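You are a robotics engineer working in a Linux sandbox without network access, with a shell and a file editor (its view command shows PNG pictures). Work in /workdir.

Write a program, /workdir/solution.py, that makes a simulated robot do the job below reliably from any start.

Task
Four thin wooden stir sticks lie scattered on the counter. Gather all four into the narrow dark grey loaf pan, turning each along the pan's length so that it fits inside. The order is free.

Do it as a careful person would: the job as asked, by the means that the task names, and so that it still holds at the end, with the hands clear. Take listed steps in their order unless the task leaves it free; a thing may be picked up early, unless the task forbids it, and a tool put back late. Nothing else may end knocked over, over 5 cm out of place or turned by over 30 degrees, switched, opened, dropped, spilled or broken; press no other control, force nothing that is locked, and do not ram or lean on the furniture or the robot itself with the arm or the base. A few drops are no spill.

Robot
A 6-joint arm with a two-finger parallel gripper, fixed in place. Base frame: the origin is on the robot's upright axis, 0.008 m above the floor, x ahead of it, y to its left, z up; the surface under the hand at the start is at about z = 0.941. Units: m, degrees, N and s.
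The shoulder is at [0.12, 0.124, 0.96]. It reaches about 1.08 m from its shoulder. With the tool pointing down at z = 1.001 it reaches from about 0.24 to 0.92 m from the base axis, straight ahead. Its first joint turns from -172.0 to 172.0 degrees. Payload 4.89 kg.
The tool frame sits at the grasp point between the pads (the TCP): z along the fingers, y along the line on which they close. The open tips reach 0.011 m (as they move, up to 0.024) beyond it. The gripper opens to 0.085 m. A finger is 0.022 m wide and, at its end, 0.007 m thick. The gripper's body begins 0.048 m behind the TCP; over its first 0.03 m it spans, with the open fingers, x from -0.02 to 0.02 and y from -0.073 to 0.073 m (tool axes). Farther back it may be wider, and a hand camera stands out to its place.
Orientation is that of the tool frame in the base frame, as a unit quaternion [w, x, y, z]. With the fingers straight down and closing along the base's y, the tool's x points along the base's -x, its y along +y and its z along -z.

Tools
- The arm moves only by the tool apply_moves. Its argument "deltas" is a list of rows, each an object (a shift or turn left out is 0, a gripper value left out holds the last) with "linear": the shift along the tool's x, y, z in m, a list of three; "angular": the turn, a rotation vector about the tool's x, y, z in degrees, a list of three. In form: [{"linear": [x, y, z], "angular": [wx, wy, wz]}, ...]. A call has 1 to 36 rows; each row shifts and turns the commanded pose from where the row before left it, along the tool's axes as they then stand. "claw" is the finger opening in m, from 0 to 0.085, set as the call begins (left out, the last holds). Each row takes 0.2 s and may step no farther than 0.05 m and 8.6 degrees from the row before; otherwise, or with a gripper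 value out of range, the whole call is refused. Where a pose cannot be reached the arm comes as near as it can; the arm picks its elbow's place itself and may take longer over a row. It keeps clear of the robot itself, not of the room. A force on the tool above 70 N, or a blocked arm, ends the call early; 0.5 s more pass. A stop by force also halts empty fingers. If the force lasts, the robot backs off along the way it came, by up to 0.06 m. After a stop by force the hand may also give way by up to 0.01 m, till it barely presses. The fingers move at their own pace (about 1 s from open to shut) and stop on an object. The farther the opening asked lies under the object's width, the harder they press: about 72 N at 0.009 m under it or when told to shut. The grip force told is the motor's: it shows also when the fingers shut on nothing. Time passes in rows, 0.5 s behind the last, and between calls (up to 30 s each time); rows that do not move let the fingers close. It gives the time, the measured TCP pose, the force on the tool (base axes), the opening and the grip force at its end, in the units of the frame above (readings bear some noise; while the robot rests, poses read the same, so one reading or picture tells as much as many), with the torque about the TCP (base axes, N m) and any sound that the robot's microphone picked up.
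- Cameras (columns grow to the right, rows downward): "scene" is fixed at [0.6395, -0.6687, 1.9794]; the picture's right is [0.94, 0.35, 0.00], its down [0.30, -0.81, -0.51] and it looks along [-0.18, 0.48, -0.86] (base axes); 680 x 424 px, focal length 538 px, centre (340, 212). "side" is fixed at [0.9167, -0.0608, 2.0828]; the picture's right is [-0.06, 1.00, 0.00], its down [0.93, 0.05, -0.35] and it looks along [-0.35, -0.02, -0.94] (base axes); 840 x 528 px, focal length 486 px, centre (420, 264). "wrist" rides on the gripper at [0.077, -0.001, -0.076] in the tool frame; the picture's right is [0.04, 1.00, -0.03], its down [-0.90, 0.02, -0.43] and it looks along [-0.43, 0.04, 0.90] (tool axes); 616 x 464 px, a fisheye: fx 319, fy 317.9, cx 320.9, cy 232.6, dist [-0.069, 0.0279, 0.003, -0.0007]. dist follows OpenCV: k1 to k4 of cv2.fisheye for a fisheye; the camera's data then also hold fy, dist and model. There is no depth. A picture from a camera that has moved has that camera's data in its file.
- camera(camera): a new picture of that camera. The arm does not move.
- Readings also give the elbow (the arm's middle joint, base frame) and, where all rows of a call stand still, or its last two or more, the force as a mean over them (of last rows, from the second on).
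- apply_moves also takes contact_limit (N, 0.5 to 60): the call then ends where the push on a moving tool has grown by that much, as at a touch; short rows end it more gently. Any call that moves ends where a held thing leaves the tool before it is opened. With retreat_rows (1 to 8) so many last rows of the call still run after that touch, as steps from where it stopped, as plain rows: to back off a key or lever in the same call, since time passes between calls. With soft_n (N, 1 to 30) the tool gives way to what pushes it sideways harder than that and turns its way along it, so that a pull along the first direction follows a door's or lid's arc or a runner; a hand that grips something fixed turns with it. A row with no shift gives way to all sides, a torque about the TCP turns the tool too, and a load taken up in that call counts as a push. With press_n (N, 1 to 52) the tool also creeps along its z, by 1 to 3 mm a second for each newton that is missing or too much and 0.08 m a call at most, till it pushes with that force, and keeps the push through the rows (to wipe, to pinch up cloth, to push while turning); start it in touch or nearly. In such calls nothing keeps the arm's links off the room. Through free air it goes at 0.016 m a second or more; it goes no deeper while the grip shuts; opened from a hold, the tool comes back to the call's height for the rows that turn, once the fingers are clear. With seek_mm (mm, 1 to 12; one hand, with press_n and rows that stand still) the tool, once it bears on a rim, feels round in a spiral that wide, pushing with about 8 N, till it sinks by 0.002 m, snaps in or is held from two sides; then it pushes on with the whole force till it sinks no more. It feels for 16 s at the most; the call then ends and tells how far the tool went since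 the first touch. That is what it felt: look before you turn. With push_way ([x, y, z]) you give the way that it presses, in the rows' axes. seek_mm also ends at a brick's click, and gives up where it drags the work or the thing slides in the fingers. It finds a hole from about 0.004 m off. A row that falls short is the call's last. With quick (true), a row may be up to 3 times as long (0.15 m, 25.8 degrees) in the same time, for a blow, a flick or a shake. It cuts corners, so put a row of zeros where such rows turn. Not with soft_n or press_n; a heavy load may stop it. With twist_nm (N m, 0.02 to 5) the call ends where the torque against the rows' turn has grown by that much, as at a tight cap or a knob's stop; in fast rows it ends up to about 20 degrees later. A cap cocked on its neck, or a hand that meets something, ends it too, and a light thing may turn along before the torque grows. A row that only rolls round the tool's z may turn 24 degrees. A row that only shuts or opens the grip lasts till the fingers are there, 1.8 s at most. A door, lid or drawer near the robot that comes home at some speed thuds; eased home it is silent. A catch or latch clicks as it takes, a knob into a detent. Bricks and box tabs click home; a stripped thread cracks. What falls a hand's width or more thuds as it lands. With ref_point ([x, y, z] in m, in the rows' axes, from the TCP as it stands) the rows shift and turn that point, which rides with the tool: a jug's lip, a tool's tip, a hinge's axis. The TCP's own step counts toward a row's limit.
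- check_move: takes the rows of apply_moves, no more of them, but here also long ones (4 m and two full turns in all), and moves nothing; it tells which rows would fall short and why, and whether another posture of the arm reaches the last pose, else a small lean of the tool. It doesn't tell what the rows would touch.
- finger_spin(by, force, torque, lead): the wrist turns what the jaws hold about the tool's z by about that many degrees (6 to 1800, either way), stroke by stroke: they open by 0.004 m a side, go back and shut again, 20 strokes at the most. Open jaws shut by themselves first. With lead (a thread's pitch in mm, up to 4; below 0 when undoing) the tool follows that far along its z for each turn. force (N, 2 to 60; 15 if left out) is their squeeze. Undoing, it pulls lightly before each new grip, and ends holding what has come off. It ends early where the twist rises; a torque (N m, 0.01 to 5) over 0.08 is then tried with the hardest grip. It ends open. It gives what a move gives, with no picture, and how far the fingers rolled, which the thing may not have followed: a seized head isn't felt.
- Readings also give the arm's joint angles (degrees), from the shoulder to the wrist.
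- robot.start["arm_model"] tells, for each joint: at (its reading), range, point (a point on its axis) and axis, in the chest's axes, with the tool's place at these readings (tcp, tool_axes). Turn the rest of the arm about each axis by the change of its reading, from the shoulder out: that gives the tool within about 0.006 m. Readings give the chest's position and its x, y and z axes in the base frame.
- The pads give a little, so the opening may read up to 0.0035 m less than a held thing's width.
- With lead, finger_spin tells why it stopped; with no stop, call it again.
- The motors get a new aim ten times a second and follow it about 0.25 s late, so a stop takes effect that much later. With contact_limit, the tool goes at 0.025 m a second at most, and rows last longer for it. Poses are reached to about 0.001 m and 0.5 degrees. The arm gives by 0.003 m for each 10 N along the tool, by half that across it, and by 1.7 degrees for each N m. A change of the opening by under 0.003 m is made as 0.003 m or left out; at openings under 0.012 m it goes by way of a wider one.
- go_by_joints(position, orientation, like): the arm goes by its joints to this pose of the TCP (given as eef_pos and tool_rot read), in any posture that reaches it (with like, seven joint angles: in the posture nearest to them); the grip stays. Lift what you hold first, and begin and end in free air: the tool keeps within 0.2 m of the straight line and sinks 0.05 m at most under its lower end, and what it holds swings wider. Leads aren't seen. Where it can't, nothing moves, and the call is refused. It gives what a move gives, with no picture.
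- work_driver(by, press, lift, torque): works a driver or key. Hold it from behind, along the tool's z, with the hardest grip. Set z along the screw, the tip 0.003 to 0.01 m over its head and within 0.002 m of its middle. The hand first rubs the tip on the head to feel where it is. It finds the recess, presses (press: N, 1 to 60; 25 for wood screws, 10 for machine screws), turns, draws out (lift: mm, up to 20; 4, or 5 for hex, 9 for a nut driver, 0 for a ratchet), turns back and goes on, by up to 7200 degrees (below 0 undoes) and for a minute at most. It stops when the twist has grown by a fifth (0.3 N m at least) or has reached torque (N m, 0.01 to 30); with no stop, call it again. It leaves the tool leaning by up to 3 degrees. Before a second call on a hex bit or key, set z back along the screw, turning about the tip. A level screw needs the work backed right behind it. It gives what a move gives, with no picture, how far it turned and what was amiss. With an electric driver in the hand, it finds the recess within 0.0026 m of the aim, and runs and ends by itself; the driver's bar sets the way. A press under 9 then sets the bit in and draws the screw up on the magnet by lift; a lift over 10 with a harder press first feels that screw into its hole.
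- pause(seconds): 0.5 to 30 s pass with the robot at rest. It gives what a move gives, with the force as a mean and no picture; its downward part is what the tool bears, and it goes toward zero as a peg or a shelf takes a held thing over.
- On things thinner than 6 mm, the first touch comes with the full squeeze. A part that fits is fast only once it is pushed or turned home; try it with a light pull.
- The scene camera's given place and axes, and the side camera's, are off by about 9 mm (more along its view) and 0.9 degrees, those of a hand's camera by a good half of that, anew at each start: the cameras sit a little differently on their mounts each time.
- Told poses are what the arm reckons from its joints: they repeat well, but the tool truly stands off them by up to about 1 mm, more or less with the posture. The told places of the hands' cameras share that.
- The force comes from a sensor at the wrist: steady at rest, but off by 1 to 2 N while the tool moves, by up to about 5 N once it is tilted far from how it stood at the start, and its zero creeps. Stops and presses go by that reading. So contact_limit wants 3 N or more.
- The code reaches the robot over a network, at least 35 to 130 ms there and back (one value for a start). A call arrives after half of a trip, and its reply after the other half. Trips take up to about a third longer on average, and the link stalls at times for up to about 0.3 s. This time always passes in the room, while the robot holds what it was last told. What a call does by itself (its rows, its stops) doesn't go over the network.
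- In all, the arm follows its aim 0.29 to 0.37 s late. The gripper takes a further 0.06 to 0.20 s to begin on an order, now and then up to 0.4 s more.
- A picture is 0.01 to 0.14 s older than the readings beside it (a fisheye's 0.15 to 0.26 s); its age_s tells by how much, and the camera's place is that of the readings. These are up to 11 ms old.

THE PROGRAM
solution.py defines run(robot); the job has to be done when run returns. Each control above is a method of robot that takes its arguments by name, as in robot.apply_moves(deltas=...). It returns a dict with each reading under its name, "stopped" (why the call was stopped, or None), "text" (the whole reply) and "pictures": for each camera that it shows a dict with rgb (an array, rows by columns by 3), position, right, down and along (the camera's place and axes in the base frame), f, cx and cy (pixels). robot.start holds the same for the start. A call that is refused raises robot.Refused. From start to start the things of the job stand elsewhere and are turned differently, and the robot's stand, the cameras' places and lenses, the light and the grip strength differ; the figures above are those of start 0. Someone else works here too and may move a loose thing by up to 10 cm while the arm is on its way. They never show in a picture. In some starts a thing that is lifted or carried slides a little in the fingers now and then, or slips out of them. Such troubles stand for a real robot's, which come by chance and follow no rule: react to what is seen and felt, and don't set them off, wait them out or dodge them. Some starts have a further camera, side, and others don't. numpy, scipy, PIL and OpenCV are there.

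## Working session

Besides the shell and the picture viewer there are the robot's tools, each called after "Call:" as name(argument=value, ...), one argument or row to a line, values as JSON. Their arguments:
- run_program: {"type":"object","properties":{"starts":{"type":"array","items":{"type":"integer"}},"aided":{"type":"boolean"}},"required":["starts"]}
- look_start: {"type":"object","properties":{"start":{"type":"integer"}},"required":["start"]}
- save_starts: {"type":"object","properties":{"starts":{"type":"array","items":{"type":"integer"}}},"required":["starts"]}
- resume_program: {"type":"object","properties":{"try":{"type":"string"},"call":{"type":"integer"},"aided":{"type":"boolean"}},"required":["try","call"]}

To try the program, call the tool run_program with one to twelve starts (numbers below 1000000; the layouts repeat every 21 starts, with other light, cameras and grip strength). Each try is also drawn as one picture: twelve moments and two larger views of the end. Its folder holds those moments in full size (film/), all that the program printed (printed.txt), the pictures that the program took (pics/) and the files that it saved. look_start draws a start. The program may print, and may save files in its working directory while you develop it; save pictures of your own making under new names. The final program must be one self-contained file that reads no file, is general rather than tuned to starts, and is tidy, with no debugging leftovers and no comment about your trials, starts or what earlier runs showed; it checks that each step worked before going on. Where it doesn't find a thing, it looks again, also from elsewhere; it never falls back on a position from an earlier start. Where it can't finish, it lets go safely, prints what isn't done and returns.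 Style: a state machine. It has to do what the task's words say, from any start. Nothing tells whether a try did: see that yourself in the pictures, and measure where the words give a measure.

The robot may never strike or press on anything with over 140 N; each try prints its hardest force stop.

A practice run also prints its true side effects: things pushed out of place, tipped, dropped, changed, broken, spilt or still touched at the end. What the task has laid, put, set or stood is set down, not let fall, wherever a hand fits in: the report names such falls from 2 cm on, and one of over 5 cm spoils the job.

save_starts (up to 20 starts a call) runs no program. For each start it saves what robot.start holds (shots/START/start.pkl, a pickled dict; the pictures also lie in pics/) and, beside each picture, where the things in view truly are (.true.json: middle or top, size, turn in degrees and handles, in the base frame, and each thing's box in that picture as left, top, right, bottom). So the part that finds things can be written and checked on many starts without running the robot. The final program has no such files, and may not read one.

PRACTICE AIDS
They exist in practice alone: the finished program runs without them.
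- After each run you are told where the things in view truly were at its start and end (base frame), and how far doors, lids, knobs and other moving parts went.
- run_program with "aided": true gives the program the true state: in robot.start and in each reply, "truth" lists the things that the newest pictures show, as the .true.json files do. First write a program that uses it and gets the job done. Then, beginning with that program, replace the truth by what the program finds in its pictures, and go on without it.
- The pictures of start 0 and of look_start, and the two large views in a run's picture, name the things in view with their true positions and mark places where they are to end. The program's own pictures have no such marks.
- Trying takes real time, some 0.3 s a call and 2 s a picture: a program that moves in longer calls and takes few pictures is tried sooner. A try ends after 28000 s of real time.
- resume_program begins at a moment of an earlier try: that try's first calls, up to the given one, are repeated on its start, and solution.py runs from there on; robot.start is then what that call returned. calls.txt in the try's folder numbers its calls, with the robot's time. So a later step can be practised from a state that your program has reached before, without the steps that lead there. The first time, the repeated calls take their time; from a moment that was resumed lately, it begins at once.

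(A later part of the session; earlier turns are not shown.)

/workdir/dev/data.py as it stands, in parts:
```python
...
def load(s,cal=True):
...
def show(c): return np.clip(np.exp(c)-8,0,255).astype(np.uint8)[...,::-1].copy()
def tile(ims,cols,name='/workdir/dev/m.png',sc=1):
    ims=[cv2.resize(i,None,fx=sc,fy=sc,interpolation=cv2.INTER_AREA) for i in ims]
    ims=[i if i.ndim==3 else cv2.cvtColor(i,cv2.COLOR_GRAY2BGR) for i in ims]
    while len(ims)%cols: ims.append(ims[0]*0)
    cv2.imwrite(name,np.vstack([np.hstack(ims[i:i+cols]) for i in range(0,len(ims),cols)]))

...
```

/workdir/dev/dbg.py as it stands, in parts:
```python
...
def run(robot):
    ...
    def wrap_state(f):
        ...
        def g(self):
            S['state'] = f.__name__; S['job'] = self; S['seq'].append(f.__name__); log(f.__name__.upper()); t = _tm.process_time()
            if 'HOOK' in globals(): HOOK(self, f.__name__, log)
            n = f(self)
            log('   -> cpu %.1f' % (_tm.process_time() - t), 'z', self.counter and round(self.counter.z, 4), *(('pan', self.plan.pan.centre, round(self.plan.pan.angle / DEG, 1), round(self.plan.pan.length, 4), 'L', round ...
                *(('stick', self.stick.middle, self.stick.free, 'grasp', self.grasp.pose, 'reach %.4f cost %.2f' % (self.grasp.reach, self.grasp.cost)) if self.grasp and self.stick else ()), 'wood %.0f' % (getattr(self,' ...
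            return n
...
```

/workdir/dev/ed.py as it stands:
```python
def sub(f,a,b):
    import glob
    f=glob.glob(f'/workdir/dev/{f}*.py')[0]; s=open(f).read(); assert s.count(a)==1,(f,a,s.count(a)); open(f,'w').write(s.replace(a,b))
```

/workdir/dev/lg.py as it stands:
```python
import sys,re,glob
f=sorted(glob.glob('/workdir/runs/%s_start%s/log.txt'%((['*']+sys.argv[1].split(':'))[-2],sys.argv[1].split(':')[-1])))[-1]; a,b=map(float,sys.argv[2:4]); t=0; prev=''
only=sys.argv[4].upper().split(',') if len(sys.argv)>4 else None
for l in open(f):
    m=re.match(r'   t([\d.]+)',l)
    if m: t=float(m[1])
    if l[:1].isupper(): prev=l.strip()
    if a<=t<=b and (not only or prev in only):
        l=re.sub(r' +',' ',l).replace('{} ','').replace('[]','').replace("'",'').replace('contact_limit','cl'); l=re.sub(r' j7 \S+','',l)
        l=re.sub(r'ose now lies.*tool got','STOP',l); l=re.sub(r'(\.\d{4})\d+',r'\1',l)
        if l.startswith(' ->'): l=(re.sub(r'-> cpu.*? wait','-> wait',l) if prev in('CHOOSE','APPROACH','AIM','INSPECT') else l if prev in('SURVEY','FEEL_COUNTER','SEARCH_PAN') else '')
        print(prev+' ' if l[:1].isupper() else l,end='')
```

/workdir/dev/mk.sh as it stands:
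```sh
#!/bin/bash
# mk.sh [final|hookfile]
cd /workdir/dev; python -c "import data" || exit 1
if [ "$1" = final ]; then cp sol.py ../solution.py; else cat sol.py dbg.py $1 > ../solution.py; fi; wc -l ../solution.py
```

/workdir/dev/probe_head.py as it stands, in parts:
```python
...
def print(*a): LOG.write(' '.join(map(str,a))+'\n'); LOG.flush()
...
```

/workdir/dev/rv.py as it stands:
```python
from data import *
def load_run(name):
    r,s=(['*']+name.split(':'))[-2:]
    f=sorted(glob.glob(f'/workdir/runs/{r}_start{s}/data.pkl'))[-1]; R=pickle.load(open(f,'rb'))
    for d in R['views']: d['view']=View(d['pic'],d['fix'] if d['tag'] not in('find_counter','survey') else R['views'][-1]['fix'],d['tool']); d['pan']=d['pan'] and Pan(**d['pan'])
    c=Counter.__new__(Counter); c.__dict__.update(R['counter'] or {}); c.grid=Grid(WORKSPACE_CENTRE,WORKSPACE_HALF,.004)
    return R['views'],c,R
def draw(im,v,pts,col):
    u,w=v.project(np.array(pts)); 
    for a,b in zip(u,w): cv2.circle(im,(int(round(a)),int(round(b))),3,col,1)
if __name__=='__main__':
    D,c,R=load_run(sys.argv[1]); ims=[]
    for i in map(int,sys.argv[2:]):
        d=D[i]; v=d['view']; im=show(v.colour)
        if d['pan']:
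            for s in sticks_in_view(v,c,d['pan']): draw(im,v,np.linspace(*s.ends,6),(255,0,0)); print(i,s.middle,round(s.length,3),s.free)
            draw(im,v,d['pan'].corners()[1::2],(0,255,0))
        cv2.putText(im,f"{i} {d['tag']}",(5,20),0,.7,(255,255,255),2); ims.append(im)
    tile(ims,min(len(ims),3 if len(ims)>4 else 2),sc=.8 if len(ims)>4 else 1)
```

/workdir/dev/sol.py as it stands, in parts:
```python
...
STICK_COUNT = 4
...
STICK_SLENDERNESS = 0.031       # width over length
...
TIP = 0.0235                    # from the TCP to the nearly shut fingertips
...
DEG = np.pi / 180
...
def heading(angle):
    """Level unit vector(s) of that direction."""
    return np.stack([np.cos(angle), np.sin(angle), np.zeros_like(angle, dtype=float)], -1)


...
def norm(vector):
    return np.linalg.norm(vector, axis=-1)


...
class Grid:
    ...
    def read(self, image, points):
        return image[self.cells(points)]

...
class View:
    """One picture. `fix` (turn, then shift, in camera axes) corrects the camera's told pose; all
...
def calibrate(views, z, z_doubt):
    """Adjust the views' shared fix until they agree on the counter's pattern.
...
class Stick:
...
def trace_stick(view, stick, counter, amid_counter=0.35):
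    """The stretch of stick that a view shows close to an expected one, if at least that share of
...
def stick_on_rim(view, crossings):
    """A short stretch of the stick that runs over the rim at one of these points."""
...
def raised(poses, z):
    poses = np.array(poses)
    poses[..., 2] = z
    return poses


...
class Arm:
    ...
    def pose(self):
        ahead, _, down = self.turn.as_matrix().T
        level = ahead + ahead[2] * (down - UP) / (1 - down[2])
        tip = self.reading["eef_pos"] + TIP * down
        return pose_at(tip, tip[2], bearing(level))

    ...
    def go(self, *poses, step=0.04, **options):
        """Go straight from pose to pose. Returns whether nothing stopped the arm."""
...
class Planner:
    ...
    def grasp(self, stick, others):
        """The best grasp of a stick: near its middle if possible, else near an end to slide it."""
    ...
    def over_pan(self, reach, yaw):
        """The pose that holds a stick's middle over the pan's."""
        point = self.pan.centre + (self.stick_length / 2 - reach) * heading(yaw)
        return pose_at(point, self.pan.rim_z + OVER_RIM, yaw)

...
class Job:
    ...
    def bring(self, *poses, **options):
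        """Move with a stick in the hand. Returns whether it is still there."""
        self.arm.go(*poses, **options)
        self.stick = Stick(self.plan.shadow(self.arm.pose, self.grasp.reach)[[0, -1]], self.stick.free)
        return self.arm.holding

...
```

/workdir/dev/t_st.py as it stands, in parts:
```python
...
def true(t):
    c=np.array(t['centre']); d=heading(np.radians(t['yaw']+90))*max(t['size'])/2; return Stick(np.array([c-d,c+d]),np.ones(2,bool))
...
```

```bash
cd /workdir/dev && python lg.py 55 0 330 lower | cut -c1-130; python lg.py 56 0 400 lower,carry | cut -c1-110; for s in 42 47 59; do python lg.py $s 0 400 lower | cut -c1-110; done;  python lg.py 013:54 0 400 lower | cut -c1-110; grep -n "AIM" -A5 ../runs/014_start55/log.txt | head -6 | cut -c1-200; sed -n 27,32p ../runs/014_start55/calls.txt | cut -c1-300
```

```text
LOWER  t78.8 n33 {cl: 3} [ 0.7054 -0.0529 1.0135 3.1436] F [0.9, -0.4, -0.9] w 0.0058 60.7 STOP 
LOWER  t143.8 n33 {cl: 3} [ 0.7054 -0.0529 1.0078 3.1476] F [0.5, -0.3, -0.6] w 0.0058 23.1 STOP 
LOWER  t210.6 n33 {cl: 3} [ 0.7067 -0.0528 1.002 3.1396] F [1.0, -0.1, -0.6] w 0.0058 21.8 STOP 
LOWER  t246.8 n32 {cl: 3} [ 0.706 -0.0477 1.0091 2.9713] F [0.2, 0.5, -0.8] w 0.0058 24.2 STOP 
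CARRY  t85.6 n25 [ 0.5217 -0.0182 0.9489 1.5595] F [-0.6, -0.6, 0.6] w 0.005 81.2 
LOWER  t92.5 n31 {cl: 3} [ 0.5233 -0.0191 0.8677 0.6852] F [-0.3, 0.1, 0.5] w 0.005 81.3 STOP 
CARRY  t124.8 n20 [ 0.5085 -0.0297 0.9471 2.7778] F [-0.8, 0.0, -0.3] w 0.005 47.9 
LOWER  t126.7 n31 {cl: 3} [ 0.5085 -0.0274 0.9479 3.4407] F [0.0, 0.4, 0.4] w 0.004 0.6 ng left the tool; the 
CARRY  t161.9 n20 [0.6878 0.1189 0.9471 1.5538] F [0.4, 0.0, -0.1] w 0.004 0.0 ng left the tool; the commanded
CARRY  t200.8 n17 [ 0.508 -0.027 0.9475 4.6954] F [0.1, 0.1, 0.7] w 0.005 81.6 
LOWER  t207.7 n32 {cl: 3} [ 0.4933 -0.0375 0.873 3.6573] F [0.6, -0.6, 1.2] w 0.005 81.9 STOP 
CARRY  t239.7 n36 [0.6518 0.0545 0.9486 3.2276] F [0.8, 0.0, 0.1] w 0.004 0.2 ng left the tool; the commanded 
CARRY  t273.4 n17 [0.6095 0.0453 0.948 2.7797] F [1.1, 0.5, -0.1] w 0.004 0.1 ng left the tool; the commanded 
CARRY  t307.4 n15 [ 0.5105 -0.0302 0.9488 2.7896] F [0.3, -0.3, 0.7] w 0.005 49.5 
LOWER  t313.9 n32 {cl: 3} [ 0.509 -0.0279 0.8776 3.8268] F [0.0, 0.1, 1.1] w 0.005 48.9 STOP 
LOWER  t124.5 n32 {cl: 3} [ 0.5742 -0.0305 0.9456 1.0284] F [-0.5, -0.2, -0.1] w 0.0061 12.7 STOP 
LOWER  t163.1 n33 {cl: 3} [ 0.5917 -0.0061 0.9485 0.8647] F [-0.1, -0.1, 0.3] w 0.0061 35.0 STOP 
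LOWER  t206.6 n32 {cl: 3} [ 0.5781 -0.0225 0.9516 4.1799] F [0.4, -0.3, 0.7] w 0.0061 38.1 STOP 
LOWER  t252.6 n33 {cl: 3} [0.5966 0.001 0.9543 0.8629] F [0.3, -0.3, 0.5] w 0.0061 35.5 STOP 
LOWER  t93.3 n32 {cl: 3} [ 0.4397 -0.0855 0.9671 1.0633] F [0.1, -0.1, 0.9] w 0.0064 53.5 STOP 
LOWER  t138.2 n35 {cl: 3} [ 0.4327 -0.0927 0.9703 3.8249] F [0.0, 0.5, 1.3] w 0.0064 53.5 STOP 
LOWER  t176.8 n35 {cl: 3} [ 0.426 -0.1057 0.9733 4.1987] F [0.7, 0.1, 1.5] w 0.0064 52.4 STOP 
LOWER  t218.9 n35 {cl: 3} [ 0.4689 -0.0662 0.976 0.677 ] F [0.5, 0.3, 0.6] w 0.0064 52.3 STOP 
LOWER  t99.7 n34 {cl: 3} [0.6498 0.0641 0.9786 2.9995] F [0.2, -0.1, 1.3] w 0.006 91.4 STOP 
LOWER  t146.2 n33 {cl: 3} [0.6518 0.0652 0.9818 2.8323] F [-0.2, -0.3, 1.5] w 0.006 16.5 STOP 
LOWER  t186.9 n34 {cl: 3} [0.6371 0.0651 0.9846 3.0135] F [0.1, -0.4, 1.2] w 0.006 18.6 STOP 
LOWER  t231.1 n33 {cl: 3} [0.6745 0.0586 0.9875 2.8406] F [0.4, -0.3, 1.8] w 0.006 18.1 STOP 
LOWER  t90.5 n26 {cl: 3} [ 0.5585 -0.0171 0.8595 3.8079] F [0.4, 0.2, 0.6] w 0.0059 28.1 STOP 
LOWER  t126.8 n29 {cl: 3} [ 0.5574 -0.0112 0.8627 3.1616] F [-0.1, 0.1, 0.0] w 0.0059 28.6 STOP 
LOWER  t161.1 n24 {cl: 3} [ 0.5653 -0.0148 0.8643 0.6555] F [0.2, 0.5, 0.3] w 0.0059 29.0 STOP 
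LOWER  t197.2 n29 {cl: 3} [ 0.5564 -0.0106 0.8673 3.1716] F [0.2, 0.5, 0.3] w 0.0059 28.9 STOP 
53:AIM
54-   pic 9
55-   -> cpu 0.0 z 0.9428 pan [ 0.7345 -0.0525  0.9428] -3.8 0.2241 L 0.188 wait 3 placed 0 stick [ 0.7369 -0.06    0.9428] [ True  True] grasp [ 0.8087 -0.4626  0.9428  2.7403] reach 0.0652 cost 0.00
56-LOWER
57-   t78.8 n33 {'contact_limit': 3} [ 0.7054 -0.0529  1.0135  3.1436] F [0.9, -0.4, -0.9] w 0.0058 60.7 j7 -16.6 ose now lies on the row's line, as far along as the tool got []
58-   -> cpu 0.0 z 0.9428 pan [ 0.7345 -0.0525  0.9428] -3.8 0.2241 L 0.188 wait 3 placed 0 stick [ 0.7341 -0.0528  0.9428] [ True  True] grasp [ 0.8087 -0.4626  0.9428  2.7403] reach 0.0652 cost 0.00
27 62.8 s camera
28 64.4 s apply_moves
29 66.2 s apply_moves
30 67.5 s apply_moves
31 68.9 s apply_moves
32 74.9 s apply_moves
```

```bash
cd /workdir/dev && python - <<'E'
from ed import sub
sub('p6','''    @property
    def holding(self):
        lost = "left the tool" in (self.reading["stopped"] or "")
        return not lost and self''','''    @property
    def has_lost(self):
        return "left the tool" in (self.reading["stopped"] or "")

    @property
    def holding(self):
        return not self.has_lost and self''')
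sub('p6','''    def fingers(self''','''    def sink(self, goal, step, expected_z):
        """Go over a pose and down toward it. Returns whether the hand met something. The force
        reading wavers, so a stop above the expected height counts only if it repeats."""
        before = self.pose
        while not self.go(raised(goal, before[2]), goal, step=step, contact_limit=TOUCH_FORCE):
            if self.has_lost or self.pose[2] < expected_z or norm((self.pose - before) * (1, 1, 1, 0.1)) < 0.002:
                return True
            before = self.pose
        return False

    def fingers(self''')
sub('p1','MIN_SPOTS = 50 ','TOUCH_FORCE = 4\nMIN_SPOTS = 50 ')
sub('p8','''        above = self.plan.over_pan(self.grasp.reach, self.yaw_in_pan)
        if not self.bring(above, raised(above, self.counter.z + 0.003), step=0.004, contact_limit=3):
            return self.inspect
''','''        bottom = raised(self.plan.over_pan(self.grasp.reach, self.yaw_in_pan), self.counter.z + 0.003)
        self.arm.sink(bottom, 0.004, bottom[2] + 0.016)
        if not self.arm.holding:
            return self.inspect
''')
sub('p8','''        if self.bring(*route, step=0.02) and self.bring(raised(place, self.counter.z), step=0.005, contact_limit=8):
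''','''        if self.bring(*route, step=0.02):
            self.arm.sink(raised(place, self.counter.z), 0.005, self.counter.z + 0.005)
''')
sub('p8','''        return (self.arm.go(raised(pose, pose[2] + doubt), step=0.005, contact_limit=5)
                and not self.arm.go(raised(pose, pose[2] - doubt), step=0.001, contact_limit=4))
''','''        top, bottom = raised(pose, pose[2] + doubt), raised(pose, pose[2] - doubt)
        return not self.arm.sink(top, 0.005, bottom[2]) and self.arm.sink(bottom, 0.001, bottom[2] + 0.007)
''')
sub('p8','''            self.arm.go(raised(self.arm.pose, self.counter.z), step=0.004, contact_limit=4)
''','''            self.arm.sink(raised(self.arm.pose, self.counter.z), 0.004, self.counter.z)
''')
sub('p8','''        self.wood_seen, self.crossings = wood, crossings
        if len(crossings):
            self.stick = stick_on_rim(view, crossings)
            return self.fetch
        return self.search_stick if self.stick else self.choose
''','''        if len(crossings) > 3:
            self.stick = stick_on_rim(view, crossings)
            return self.fetch
        noticeable = 0.25 * STICK_SLENDERNESS * self.plan.stick_length ** 2
        if wood < noticeable:
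            self.placed = 0
        self.may_have_fallen_in = self.stick is not None and wood > self.wood_seen + noticeable
        self.wood_seen = wood
        return self.search_stick if self.stick else self.choose
''')
sub('p8','"""Look straight into the pan: no stick may rest on its rim."""','"""Look straight into the pan: what was put there has to show, and none of it on the rim."""')
sub('p8','''        self.waiting += new
''','''        if self.may_have_fallen_in and not new:
            print("A stick has slipped out of the fingers into the pan.")
            self.placed += 1
        self.may_have_fallen_in = False
        self.waiting += new
''')
sub('p8','''        self.pan_shows_badly = False
''','''        self.pan_shows_badly = self.may_have_fallen_in = False
        self.wood_seen = 0.0            # area in the pan at the last look
''')
sub('p8','if self.placed == STICK_COUNT:','if self.placed >= STICK_COUNT:')
E
sed -i "s/, len(getattr(self, 'crossings', \[\])))/)/" dbg.py
python - <<'E'
s=open('/workdir/dev/dbg.py').read()
s=s.replace("'OK')\n","'OK').replace('choose approach descend grip slide', 'PICK').replace('carry inspect search_stick', 'lost')\n"); open('/workdir/dev/dbg.py','w').write(s)
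E
./mk.sh
```

```text
1328 ../solution.py
```

Call:
run_program(
  starts=[55,43,45,46,48,49,50,51],
)

```text
start 55: the program ran to its end; ended at 402 s after 178 calls; force stops 0; side effects: none; picture: runs/015_start55/film.png
truly, at the start (base frame, m): stir stick middle [0.874, 0.369, 0.944], turned 18.0 degrees; loaf pan middle [0.738, -0.051, 0.978], turned 85.0 degrees; stir stick middle [0.844, -0.232, 0.944], turned 107.0 degrees; stir stick middle [0.82, -0.465, 0.944], turned 67.0 degrees; stir stick middle [0.893, 0.222, 0.944], turned 84.0 degrees
truly, at the end (base frame, m): stir stick middle [0.718, -0.05, 0.956], turned 81.0 degrees; loaf pan middle [0.72, -0.052, 0.978], turned 86.0 degrees; stir stick middle [0.715, -0.049, 0.954], turned 91.0 degrees; stir stick middle [0.717, -0.047, 0.951], turned 79.0 degrees; stir stick middle [0.722, -0.051, 0.948], turned 92.0 degrees; napkin middle [1.059, -0.197, 0.947], its own corners [[1.001, -0.316, 0.947], [1.158, -0.28, 0.947], [1.114, -0.084, 0.953], [0.958, -0.119, 0.95]], 100% lying open; tin lid middle [1.084, 0.105, 0.997], turned -25.0 degrees; cookie tin middle [1.084, 0.105, 0.972], turned -25.0 degrees; serving platter middle [1.075, -0.295, 0.96], turned 8.0 degrees
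All four sticks lie in the pan.
INIT OK OK OK choose approach approach descend grip approach search_stick choose approach descend grip approach approach approach approach descend grip approach approach descend grip approach search_stick OK choose

start 43: the program ran to its end; ended at 331 s after 170 calls; force stops 0; side effects: none; picture: runs/015_start43/film.png
truly, at the start (base frame, m): stir stick middle [0.767, 0.182, 0.834], turned 4.0 degrees; loaf pan middle [0.436, -0.059, 0.864], turned 86.0 degrees; stir stick middle [0.382, -0.263, 0.834], turned 41.0 degrees; stir stick middle [0.271, -0.402, 0.834], turned 36.0 degrees; stir stick middle [0.715, 0.062, 0.834], turned 35.0 degrees; preserving jar middle [0.676, -0.084, 0.911], turned 22.0 degrees; tin lid middle [0.833, -0.135, 0.884], turned 12.0 degrees; napkin middle [0.595, -0.338, 0.837], its own corners [[0.49, -0.392, 0.836], [0.623, -0.45, 0.836], [0.695, -0.285, 0.841], [0.564, -0.228, 0.844]], 100% lying open; cookie tin middle [0.833, -0.135, 0.86], turned 12.0 degrees
truly, at the end (base frame, m): stir stick middle [0.444, -0.06, 0.843], turned 107.0 degrees; loaf pan middle [0.444, -0.06, 0.864], turned 85.0 degrees; stir stick middle [0.444, -0.061, 0.837], turned 107.0 degrees; stir stick middle [0.443, -0.062, 0.84], turned -116.0 degrees; stir stick middle [0.444, -0.061, 0.846], turned 63.0 degrees; preserving jar middle [0.676, -0.084, 0.911], turned 22.0 degrees; napkin middle [0.595, -0.338, 0.837], its own corners [[0.49, -0.392, 0.836], [0.623, -0.45, 0.836], [0.695, -0.285, 0.841], [0.564, -0.228, 0.844]], 100% lying open; tin lid middle [0.833, -0.135, 0.884], turned 12.0 degrees; cookie tin middle [0.833, -0.135, 0.86], turned 12.0 degrees; serving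 platter middle [0.554, -0.417, 0.848], turned -28.0 degrees; butter dish cover middle [0.839, 0.053, 0.876], turned -17.0 degrees; butter middle [0.839, 0.053, 0.851], turned -17.0 degrees; butter dish middle [0.839, 0.053, 0.838], turned -17.0 degrees; tomato middle [0.516, -0.476, 0.859], turned -42.0 degrees
truly, parts that move: right white cupboard door turns from 0 (shut) to 92 (open) degrees: 0 at the start, 0 to 0 on the way, 0 at the end; fourth oak door turns from 0 (shut) to 105 (open) degrees: 0 at the start, 0 to 0 on the way, 0 at the end
All four sticks lie in the pan.
INIT PICK carry aim put_back search_pan inspect search_stick OK OK OK PICK PICK lost OK choose

start 45: the program ran to its end; ended at 335 s after 158 calls; force stops 0; side effects: none; picture: runs/015_start45/film.png
truly, at the start (base frame, m): stir stick middle [0.836, 0.083, 0.972], turned -20.0 degrees; loaf pan middle [0.514, -0.079, 1.008], turned 70.0 degrees; stir stick middle [0.366, -0.357, 0.972], turned 55.0 degrees; stir stick middle [0.234, -0.498, 0.972], turned 6.0 degrees; stir stick middle [0.761, -0.045, 0.972], turned 25.0 degrees
truly, at the end (base frame, m): stir stick middle [0.509, -0.082, 0.986], turned -127.0 degrees; loaf pan middle [0.509, -0.083, 1.008], turned 68.0 degrees; stir stick middle [0.509, -0.08, 0.979], turned 49.0 degrees; stir stick middle [0.51, -0.08, 0.976], turned 87.0 degrees; stir stick middle [0.511, -0.078, 0.983], turned -95.0 degrees; tin lid middle [0.85, -0.281, 1.028], turned -72.0 degrees; cookie tin middle [0.85, -0.281, 1.002], turned -72.0 degrees; butter dish cover middle [0.922, -0.026, 1.021], turned -31.0 degrees; napkin middle [0.59, -0.469, 0.975], its own corners [[0.462, -0.521, 0.975], [0.609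, -0.603, 0.975], [0.711, -0.42, 0.981], [0.566, -0.339, 0.979]], 100% lying open; butter middle [0.922, -0.026, 0.992], turned -31.0 degrees; butter dish middle [0.922, -0.026, 0.977], turned -31.0 degrees
All four sticks lie in the pan.
INIT OK OK PICK carry inspect fetch set_aside inspect search_stick OK PICK lost OK choose

start 46: the program ran to its end; ended at 228 s after 103 calls; force stops 0; side effects: none; picture: runs/015_start46/film.png
truly, at the start (base frame, m): stir stick middle [0.841, 0.142, 0.98], turned -14.0 degrees; loaf pan middle [0.516, -0.035, 1.016], turned 125.0 degrees; stir stick middle [0.393, -0.265, 0.98], turned 42.0 degrees; stir stick middle [0.25, -0.476, 0.98], turned 11.0 degrees; stir stick middle [0.776, -0.027, 0.98], turned 44.0 degrees
truly, at the end (base frame, m): stir stick middle [0.515, -0.036, 0.994], turned -70.0 degrees; loaf pan middle [0.516, -0.035, 1.016], turned 125.0 degrees; stir stick middle [0.517, -0.036, 0.987], turned 110.0 degrees; stir stick middle [0.518, -0.038, 0.984], turned -39.0 degrees; stir stick middle [0.516, -0.035, 0.991], turned 140.0 degrees; tin lid middle [0.81, -0.198, 1.037], turned -64.0 degrees; cookie tin middle [0.81, -0.198, 1.01], turned -64.0 degrees; butter dish cover middle [0.936, -0.026, 1.03], turned -25.0 degrees; butter middle [0.936, -0.026, 1.0], turned -25.0 degrees; butter dish middle [0.936, -0.026, 0.985], turned -25.0 degrees
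All four sticks lie in the pan.
INIT OK OK OK OK choose

start 48: the program ran to its end; ended at 843 s after 421 calls; force stops 0; side effects: none; picture: runs/015_start48/film.png
truly, at the start (base frame, m): stir stick middle [0.8, 0.163, 0.844], turned -4.0 degrees; loaf pan middle [0.491, -0.077, 0.875], turned 164.0 degrees; stir stick middle [0.476, -0.25, 0.844], turned 74.0 degrees; stir stick middle [0.326, -0.393, 0.844], turned 5.0 degrees; stir stick middle [0.738, 0.062, 0.844], turned 34.0 degrees
truly, at the end (base frame, m): stir stick middle [0.483, -0.08, 0.856], turned 180.0 degrees; loaf pan middle [0.487, -0.08, 0.875], turned 163.0 degrees; stir stick middle [0.482, -0.079, 0.852], turned 148.0 degrees; stir stick middle [0.473, -0.08, 0.849], turned 0.0 degrees; stir stick middle [0.513, -0.089, 0.848], turned -18.0 degrees; napkin middle [0.642, -0.341, 0.847], its own corners [[0.536, -0.397, 0.847], [0.67, -0.454, 0.847], [0.742, -0.288, 0.851], [0.609, -0.232, 0.848]], 100% lying open; serving platter middle [0.602, -0.422, 0.858], turned -27.0 degrees; tin lid middle [0.818, -0.164, 0.897], turned -83.0 degrees; tomato middle [0.565, -0.482, 0.87], turned -41.0 degrees; cookie tin middle [0.818, -0.164, 0.872], turned -83.0 degrees
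truly, parts that move: right white cupboard door turns from 0 (shut) to 92 (open) degrees: 0 at the start, 0 to 0 on the way, 0 at the end; fourth oak door turns from 0 (shut) to 105 (open) degrees: 0 at the start, 0 to 0 on the way, 0 at the end
A stick has slipped out of the fingers into the pan.
All four sticks lie in the pan.
INIT PICK carry aim lower inspect search_stick OK OK PICK lost PICK carry inspect fetch set_aside inspect search_stick PICK lost choose approach descend approach descend approach descend approach descend approach descend approach descend approach descend approach descend approach descend approach descend approach descend approach descend approach descend approach descend approach descend approach descend approach descend approach descend approach descend approach descend approach descend approach descend approach descend approach descend approach descend approach descend approach descend approach descend approach descend approach descend approach descend approach descend approach descend approach descend approach descend grip slide carry aim lower release inspect choose

start 49: the program ran to its end; ended at 216 s after 100 calls; force stops 0; side effects: none; picture: runs/015_start49/film.png
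truly, at the start (base frame, m): stir stick middle [0.837, 0.202, 0.95], turned 13.0 degrees; loaf pan middle [0.57, -0.014, 0.985], turned -67.0 degrees; stir stick middle [0.416, -0.284, 0.95], turned 46.0 degrees; stir stick middle [0.3, -0.428, 0.95], turned 0.0 degrees; stir stick middle [0.778, 0.049, 0.95], turned 47.0 degrees
truly, at the end (base frame, m): stir stick middle [0.573, -0.013, 0.963], turned -81.0 degrees; loaf pan middle [0.571, -0.015, 0.985], turned -67.0 degrees; stir stick middle [0.57, -0.011, 0.954], turned 129.0 degrees; stir stick middle [0.571, -0.012, 0.957], turned -81.0 degrees; stir stick middle [0.57, -0.012, 0.96], turned 129.0 degrees; tin lid middle [0.844, -0.128, 1.006], turned 1.0 degrees; cookie tin middle [0.844, -0.128, 0.979], turned 1.0 degrees; napkin middle [0.642, -0.374, 0.953], its own corners [[0.521, -0.433, 0.953], [0.671, -0.503, 0.953], [0.758, -0.318, 0.957], [0.611, -0.248, 0.957]], 100% lying open
All four sticks lie in the pan.
INIT OK OK OK OK choose

start 50: the program ran to its end; ended at 242 s after 120 calls; force stops 0; side effects: none; picture: runs/015_start50/film.png
truly, at the start (base frame, m): stir stick middle [0.845, 0.211, 0.871], turned 0.0 degrees; loaf pan middle [0.612, 0.045, 0.903], turned -150.0 degrees; stir stick middle [0.48, -0.236, 0.871], turned 50.0 degrees; stir stick middle [0.373, -0.425, 0.871], turned 18.0 degrees; stir stick middle [0.803, 0.063, 0.871], turned 28.0 degrees
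truly, at the end (base frame, m): stir stick middle [0.611, 0.045, 0.88], turned 36.0 degrees; loaf pan middle [0.612, 0.045, 0.903], turned -150.0 degrees; stir stick middle [0.614, 0.046, 0.877], turned 25.0 degrees; stir stick middle [0.611, 0.045, 0.874], turned 35.0 degrees; stir stick middle [0.61, 0.045, 0.884], turned 25.0 degrees; tin lid middle [0.826, -0.105, 0.928], turned -22.0 degrees; cookie tin middle [0.826, -0.105, 0.901], turned -22.0 degrees; butter dish cover middle [0.922, 0.061, 0.915], turned -16.0 degrees; butter middle [0.922, 0.061, 0.888], turned -16.0 degrees; butter dish middle [0.922, 0.061, 0.875], turned -16.0 degrees; napkin middle [0.676, -0.349, 0.874], its own corners [[0.568, -0.409, 0.873], [0.707, -0.467, 0.873], [0.779, -0.293, 0.879], [0.641, -0.235, 0.879]], 100% lying open; pepper shaker middle [0.967, 0.18, 0.918], turned -41.0 degrees; jar lid middle [1.064, 0.065, 1.097], turned -41.0 degrees
truly, parts that move: right white cupboard door turns from 0 (shut) to 92 (open) degrees: 10.3 at the start, 10.3 to 10.3 on the way, 10.3 at the end
All four sticks lie in the pan.
INIT OK OK OK PICK search_stick OK choose

start 51: the program ran to its end; ended at 230 s after 109 calls; force stops 0; side effects: none; picture: runs/015_start51/film.png
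truly, at the start (base frame, m): stir stick middle [0.813, 0.182, 0.863], turned -10.0 degrees; loaf pan middle [0.488, -0.086, 0.895], turned -80.0 degrees; stir stick middle [0.456, -0.276, 0.863], turned 55.0 degrees; stir stick middle [0.333, -0.484, 0.863], turned 18.0 degrees; stir stick middle [0.693, 0.041, 0.863], turned 27.0 degrees; butter dish cover middle [0.886, 0.039, 0.907], turned -15.0 degrees; butter middle [0.886, 0.039, 0.881], turned -15.0 degrees; butter dish middle [0.886, 0.039, 0.867], turned -15.0 degrees; pepper shaker middle [0.93, 0.158, 0.911], turned -40.0 degrees; tin lid middle [0.854, -0.172, 0.919], turned -45.0 degrees; jar lid middle [1.027, 0.044, 1.081], turned -40.0 degrees; cookie tin middle [0.854, -0.172, 0.893], turned -45.0 degrees; salt shaker middle [0.967, 0.201, 0.911], turned -40.0 degrees
truly, at the end (base frame, m): stir stick middle [0.488, -0.084, 0.876], turned -95.0 degrees; loaf pan middle [0.488, -0.085, 0.895], turned -77.0 degrees; stir stick middle [0.488, -0.084, 0.87], turned 83.0 degrees; stir stick middle [0.488, -0.084, 0.867], turned 124.0 degrees; stir stick middle [0.489, -0.085, 0.873], turned 122.0 degrees; tin lid middle [0.854, -0.172, 0.919], turned -45.0 degrees; napkin middle [0.648, -0.371, 0.866], its own corners [[0.541, -0.431, 0.866], [0.68, -0.486, 0.866], [0.749, -0.313, 0.872], [0.612, -0.258, 0.871]], 100% lying open; cookie tin middle [0.854, -0.172, 0.893], turned -45.0 degrees; butter dish cover middle [0.886, 0.039, 0.907], turned -15.0 degrees; butter middle [0.886, 0.039, 0.881], turned -15.0 degrees; butter dish middle [0.886, 0.039, 0.867], turned -15.0 degrees; serving platter middle [0.608, -0.454, 0.878], turned -26.0 degrees
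truly, parts that move: right white cupboard door turns from 0 (shut) to 92 (open) degrees: 0 at the start, 0 to 0 on the way, 0 at the end
A stick has slipped out of the fingers into the pan.
All four sticks lie in the pan.
INIT PICK carry aim lower inspect search_stick OK OK choose approach approach descend grip slide carry aim lower release inspect choose
```

```bash
cd /workdir/dev; for s in 48 51; do python lg.py $s 0 100 grip,carry,lower | cut -c1-100; done; echo; python lg.py 48 380 425 approach,descend | cut -c1-140; echo; python lg.py 55 195 402 approach,grip | grep -v "claw: 0.03\|pic\|claw: 0.02\| 1.10" | cut -c1-135; grep -A3 -E "^(AIM|INSPECT)" ../runs/015_start55/log.txt -A5 | grep -o "pan \[[^]]*\] [-0-9.]*" | uniq | tr '\n' ' '
```

```text
GRIP  t79.8 n1 {claw: 0.0087} [ 0.3259 -0.3851 0.8436 1.6543] F [-0.5, 0.4, 3.2] w 0.0088 0.1 
 t81.3 n1 {claw: 0.0037} [ 0.3261 -0.3851 0.8435 1.6543] F [0.9, 0.0, 2.6] w 0.0053 14.0 
CARRY  t89.5 n20 [ 0.4919 -0.0688 0.9262 2.2456] F [0.2, -0.7, -0.4] w 0.0053 13.9 
LOWER  t91.5 n30 {cl: 4} [ 0.4929 -0.0691 0.9266 1.534 ] F [0.6, -0.2, -0.6] w 0.0035 0.2 ng left th
GRIP  t79.1 n1 {claw: 0.0095} [ 0.3313 -0.4753 0.8628 1.8918] F [-0.2, 0.4, 2.9] w 0.0095 0.1 
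 t80.7 n1 {claw: 0.0045} [ 0.3307 -0.4758 0.8627 1.8874] F [-0.3, -0.4, 3.1] w 0.006 14.2 
CARRY  t89.4 n23 [ 0.4813 -0.0896 0.9443 2.3468] F [-0.9, -0.6, -0.1] w 0.006 14.7 
LOWER  t93.7 n33 {cl: 4} [ 0.4816 -0.0903 0.916 3.5729] F [-0.3, -0.5, 0.2] w 0.004 0.0 ng left the 

 t380.1 n9 [ 0.6058 -0.0686 1.0035 2.2769] F [0.2, 0.1, -1.2] w 0.02 0.1 
 t381.6 n4 {claw: 0.03} [ 0.6064 -0.0691 1.0033 2.2769] F [0.0, 0.3, -0.9] w 0.03 0.1 
 pic 52
 -> wait 0 placed 3 stick [ 0.6114 -0.0755 0.8455] [False True] grasp [ 0.606 -0.0691 0.8435 2.2745] reach 0.0757 cost 0.00 wood 1669
DESCEND  t383.9 n7 {claw: 0.02} [ 0.6066 -0.0689 0.9264 2.268 ] F [0.1, 0.4, 0.1] w 0.02 0.1 
 t388.4 n19 {cl: 4} [ 0.6057 -0.069 0.85 2.2769] F [0.1, 0.0, 0.2] w 0.02 0.1 
 t391.0 n16 {cl: 4} [ 0.606 -0.069 0.8435 2.2769] F [0.2, 0.3, 0.3] w 0.02 0.0 STOP 
 pic 53
APPROACH  t393.6 n9 [ 0.6058 -0.0692 1.0034 2.2769] F [0.0, -0.1, -1.1] w 0.02 0.0 
 t395.2 n4 {claw: 0.03} [ 0.6059 -0.0693 1.0034 2.2769] F [0.0, 0.1, -1.2] w 0.03 0.2 
 pic 54
 -> wait 0 placed 3 stick [ 0.6109 -0.0745 0.8455] [False True] grasp [ 0.6055 -0.0682 0.8435 2.2748] reach 0.0757 cost 0.00 wood 1669
DESCEND  t397.4 n7 {claw: 0.02} [ 0.6055 -0.0686 0.9265 2.268 ] F [0.4, 0.2, -0.2] w 0.02 0.1 
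 t402.0 n19 {cl: 4} [ 0.6057 -0.0676 0.85 2.2769] F [0.0, 0.3, 0.1] w 0.02 0.0 
 t404.9 n16 {cl: 4} [ 0.6053 -0.0686 0.8439 2.2769] F [0.3, 0.2, 0.0] w 0.02 0.1 STOP 
 pic 55
APPROACH  t407.5 n9 [ 0.6044 -0.0684 1.0032 2.2787] F [0.1, 0.3, -1.2] w 0.02 0.1 
 t409.1 n4 {claw: 0.03} [ 0.6056 -0.0685 1.0031 2.268 ] F [-0.4, 0.3, -0.7] w 0.03 0.0 
 pic 56
 -> wait 0 placed 3 stick [ 0.6118 -0.0758 0.8455] [False True] grasp [ 0.6064 -0.0694 0.8435 2.2736] reach 0.0757 cost 0.00 wood 1669
DESCEND  t411.3 n7 {claw: 0.02} [ 0.6074 -0.0693 0.9264 2.2769] F [0.3, -0.3, -0.3] w 0.02 0.0 
 t415.9 n19 {cl: 4} [ 0.6065 -0.0697 0.8501 2.2769] F [0.1, -0.2, -0.4] w 0.02 0.0 
 t418.7 n16 {cl: 4} [ 0.6068 -0.0696 0.8436 2.2698] F [0.1, -0.4, 0.2] w 0.02 0.0 STOP 
 pic 57
APPROACH  t421.4 n9 [ 0.6063 -0.0689 1.003 2.2698] F [-0.5, 0.3, -0.7] w 0.02 0.0 
 t422.9 n4 {claw: 0.03} [ 0.6069 -0.0696 1.0032 2.2769] F [-0.2, 0.5, -0.9] w 0.03 0.0 
 pic 58
 -> wait 0 placed 3 stick [ 0.6111 -0.075 0.8455] [False True] grasp [ 0.6058 -0.0687 0.8435 2.2746] reach 0.0757 cost 0.00 wood 1669
DESCEND 

GRIP  t206.7 n1 {claw: 0.0093} [0.8775 0.3649 0.9433 5.0234] F [1.0, -0.5, 2.5] w 0.0099 0.0 
 t207.8 n1 {claw: 0.0043} [0.8773 0.3647 0.9443 5.0234] F [0.3, 0.4, 5.0] w 0.0 14.2 
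 t209.4 n1 {claw: 0.0014} [0.8773 0.365 0.9445 5.0234] F [0.1, 0.1, 5.4] w 0.0 50.9 
APPROACH  t214.8 n15 [0.8773 0.365 1.2534 5.0236] F [1.2, -0.2, -0.7] w 0.0198 0.1 
 -> wait 0 placed 3 stick [0.8759 0.3695 0.9448] [False True] grasp [0.8773 0.3651 0.9428 5.0236] reach 0.0894 cost 9.18 wood 2686
 -> wait 0 placed 3 stick [0.8867 0.3734 0.9448] [ True False] grasp [0.8881 0.369 0.9428 1.8696] reach 0.0986 cost 17.72 wood 2686
GRIP  t246.6 n1 {claw: 0.0093} [0.8874 0.3692 0.9439 1.8678] F [0.6, -0.4, 2.3] w 0.0099 0.0 
 t247.8 n1 {claw: 0.0043} [0.8883 0.3689 0.9454 1.8678] F [0.3, -0.2, 5.3] w 0.0026 0.0 
 t248.9 n1 {claw: 0.0014} [0.8883 0.3691 0.9451 1.8678] F [0.7, 0.0, 4.7] w 0.0 52.9 
APPROACH  t254.5 n16 [0.8879 0.3693 1.2832 1.8685] F [2.5, 0.0, -1.7] w 0.0198 0.1 
 -> wait 0 placed 3 stick [0.8831 0.3728 0.9448] [ True False] grasp [0.879 0.3862 0.9428 5.0112] reach 0.1079 cost 15.33 wood 2686
APPROACH  t260.3 n11 [0.8891 0.37 1.2829 1.8677] F [1.6, -0.5, -0.6] w 0.0301 0.0 
 -> wait 0 placed 3 stick [0.8896 0.3733 0.9448] [ True True] grasp [0.8841 0.391 0.9428 1.8673] reach 0.0754 cost 20.14 wood 2686
APPROACH  t271.0 n10 [0.8787 0.3874 1.2527 5.0133] F [0.9, -0.8, -1.6] w 0.0301 0.0 
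 -> wait 0 placed 3 stick [0.8826 0.3727 0.9448] [ True False] grasp [0.8785 0.386 0.9428 5.012 ] reach 0.1079 cost 15.31 wood 2686
APPROACH  t281.4 n10 [0.8834 0.3899 1.2529 1.8651] F [0.9, 0.1, -0.5] w 0.0301 0.0 
 -> wait 0 placed 3 stick [0.8894 0.3737 0.9448] [ True True] grasp [0.888 0.3782 0.9428 5.0092] reach 0.0986 cost 20.08 wood 2686
GRIP  t302.6 n1 {claw: 0.0093} [0.8883 0.3781 0.9439 5.0122] F [1.0, -0.3, 0.8] w 0.0099 0.0 
 t304.5 n1 {claw: 0.0043} [0.8881 0.3781 0.9453 5.0122] F [-0.5, -0.3, 5.3] w 0.0 26.4 
 t305.4 n1 {claw: 0.0014} [0.8881 0.378 0.9453 5.0122] F [0.0, -0.6, 4.8] w 0.0 53.1 
APPROACH  t311.0 n16 [0.8878 0.3768 1.2825 5.011 ] F [1.0, -0.8, -0.8] w 0.0198 0.1 
 -> wait 0 placed 3 stick [0.8925 0.3737 0.9448] [False True] grasp [0.8856 0.3958 0.9428 1.872 ] reach 0.0708 cost 21.98 wood 2686
APPROACH  t316.8 n11 [0.8876 0.3773 1.2824 5.0093] F [1.3, -0.6, -0.7] w 0.0301 0.0 
 -> wait 0 placed 3 stick [0.8855 0.3736 0.9448] [ True False] grasp [0.8799 0.3913 0.9428 1.8746] reach 0.0754 cost 17.34 wood 2686
GRIP  t338.1 n1 {claw: 0.0093} [0.8804 0.3911 0.9441 1.8778] F [0.5, -0.2, 2.2] w 0.0099 0.1 
 t339.5 n1 {claw: 0.0043} [0.8802 0.3916 0.9458 1.8778] F [0.4, -0.5, 3.2] w 0.0038 0.1 
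 t340.8 n1 {claw: 0.0014} [0.8797 0.3916 0.9453 1.8706] F [-0.3, -0.4, 4.4] w 0.0 52.1 
APPROACH  t346.2 n15 [0.8791 0.3913 1.2525 1.878 ] F [1.2, -0.2, -0.8] w 0.0198 0.1 
 -> wait 0 placed 3 stick [0.8855 0.3736 0.9448] [ True False] grasp [0.8799 0.3913 0.9428 1.8746] reach 0.0754 cost 17.34 wood 2686
 -> wait 0 placed 3 stick [0.8724 0.3689 0.9448] [ True True] grasp [0.8794 0.3468 0.9428 1.8775] reach 0.1172 cost 7.32 wood 2686
GRIP  t377.1 n1 {claw: 0.0093} [0.8787 0.3469 0.9435 1.8818] F [1.3, 0.0, 2.6] w 0.0099 0.0 
 t378.4 n1 {claw: 0.0043} [0.8792 0.3471 0.9434 1.8818] F [0.9, 0.4, 3.4] w 0.0058 60.7 
pan [ 0.7349 -0.0529  0.9428] -4.0 pan [ 0.7402 -0.0545  0.9428] -4.6 pan [ 0.7367 -0.0528  0.9428] -4.4 pan [ 0.7295 -0.0542  0.9428] -3.9 pan [ 0.7311 -0.0523  0.9428] -4.3 pan [ 0.7216 -0.0562  0.9428] -3.3 pan [ 0.7166 -0.0548  0.9428] -2.9 pan [ 0.72   -0.0561  0.9428] -3.5 
```

```bash
cd /workdir/dev && python lg.py 55 0 402 aim,lower | cut -c1-150; python - <<'E'
import json,glob
for f in glob.glob('/workdir/shots/13/**/*scene*.true.json',recursive=True):
    J=json.load(open(f)); J=J if isinstance(J,list) else J.get('things',J)
    print([(t['name'],t['size']) for t in J if t['name'] in('stir stick','loaf pan')][:2])
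from rv import *
D,c,R=load_run('55'); print([d['tag'][:4] for d in D][:24], D[-1]['fix'])
for n in (slice(3,7),slice(0,7)):
    fix=np.zeros(6); V=[View(d['pic'],fix,d['tool']) for d in D[n]]; z,sp=calibrate(V,c.z,1e-4); print(fix[:3]/DEG,fix[3:],len(sp))
ims=[]
for i in [i for i,d in enumerate(D) if d['tag']=='aim'][1:3]:
    v=D[i]['view']; im=show(v.colour); tcp,ax,_=v.tool; draw(im,v,tcp+(TIP-.003)*ax[:,2]+np.arange(.05,.121,.01)[:,None]*ax[:,0],(255,0,0)); ims.append(im)
D,c,R=load_run('48')
for i in (52,53):
    v=D[i]['view']; im=show(v.colour); s=Stick(np.array([0.6114,-0.0755,0.8455])+np.outer((-.084,.084),heading(2.2745)),np.ones(2,bool)); s=trace_stick(v,s,c,.1); print(s,s.length); draw(im,v,s.ends,(255,0,0)); ims.append(im)
tile(ims,2)
E
```

```text
AIM  pic 9
 -> wait 3 placed 0 stick [ 0.7365 -0.0594 0.9428] [ True True] grasp [0.8832 0.2195 0.9428 3.0373] reach 0.0642 cost 0.00 wood 0
LOWER  t82.2 n33 {cl: 4} [ 0.7055 -0.053 0.9852 3.1476] F [1.0, 0.0, 0.5] w 0.0058 25.7 STOP 
 t83.5 n13 {cl: 4} [ 0.7054 -0.053 0.9852 3.1476] F [0.7, 0.0, 0.6] w 0.0058 25.1 STOP 
AIM  pic 13
 -> wait 2 placed 1 stick [ 0.7327 -0.0641 0.9428] [ True True] grasp [ 0.8056 -0.4612 0.9428 2.7363] reach 0.0651 cost 0.00 wood 696
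LOWER  t126.4 n32 {cl: 4} [ 0.7081 -0.0481 0.9509 2.9713] F [0.5, -0.1, -0.3] w 0.0058 22.9 STOP 
AIM  pic 17
 -> wait 1 placed 2 stick [ 0.7133 -0.0193 0.9428] [ True False] grasp [ 0.7998 -0.2482 0.9428 3.4329] reach 0.0286 cost 1.02 wood 1815
LOWER  t168.7 n32 {cl: 4} [ 0.6664 -0.0542 0.9523 3.1656] F [0.3, -0.1, 0.1] w 0.0058 61.0 STOP 
AIM  pic 42
 -> wait 0 placed 3 stick [ 0.7332 -0.0406 0.9428] [ True True] grasp [0.8794 0.3468 0.9428 1.8775] reach 0.1172 cost 7.32 wood 2686
LOWER  t394.5 n32 {cl: 4} [ 0.7397 -0.058 0.9554 2.9954] F [0.3, -0.6, 0.0] w 0.0058 60.7 STOP 
[('stir stick', [0.006, 0.003, 0.189]), ('loaf pan', [0.113, 0.226, 0.072])]
['find', 'find', 'find', 'surv', 'surv', 'surv', 'surv', 'appr', 'desc', 'aim', 'insp', 'appr', 'desc', 'aim', 'insp', 'appr', 'desc', 'aim', 'insp', 'appr', 'appr', 'desc', 'appr', 'sear'] [ 0.0006 -0.0042 -0.0021 -0.0004 -0.0009 -0.0002]
[ 0.0352 -0.2387 -0.1185] [-0.0004 -0.0009 -0.0002] 222
[ 0.0745 -0.2139 -0.0741] [ 0.0031 -0.0008  0.0019] 655
Stick(ends=array([[ 0.6657, -0.1396,  0.8455],
       [ 0.5622, -0.0176,  0.8455]]), free=array([ True, False])) 0.16000000000478798
Stick(ends=array([[ 0.6686, -0.1424,  0.8455],
       [ 0.5719, -0.0277,  0.8455]]), free=array([ True,  True])) 0.15000000048070541
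```

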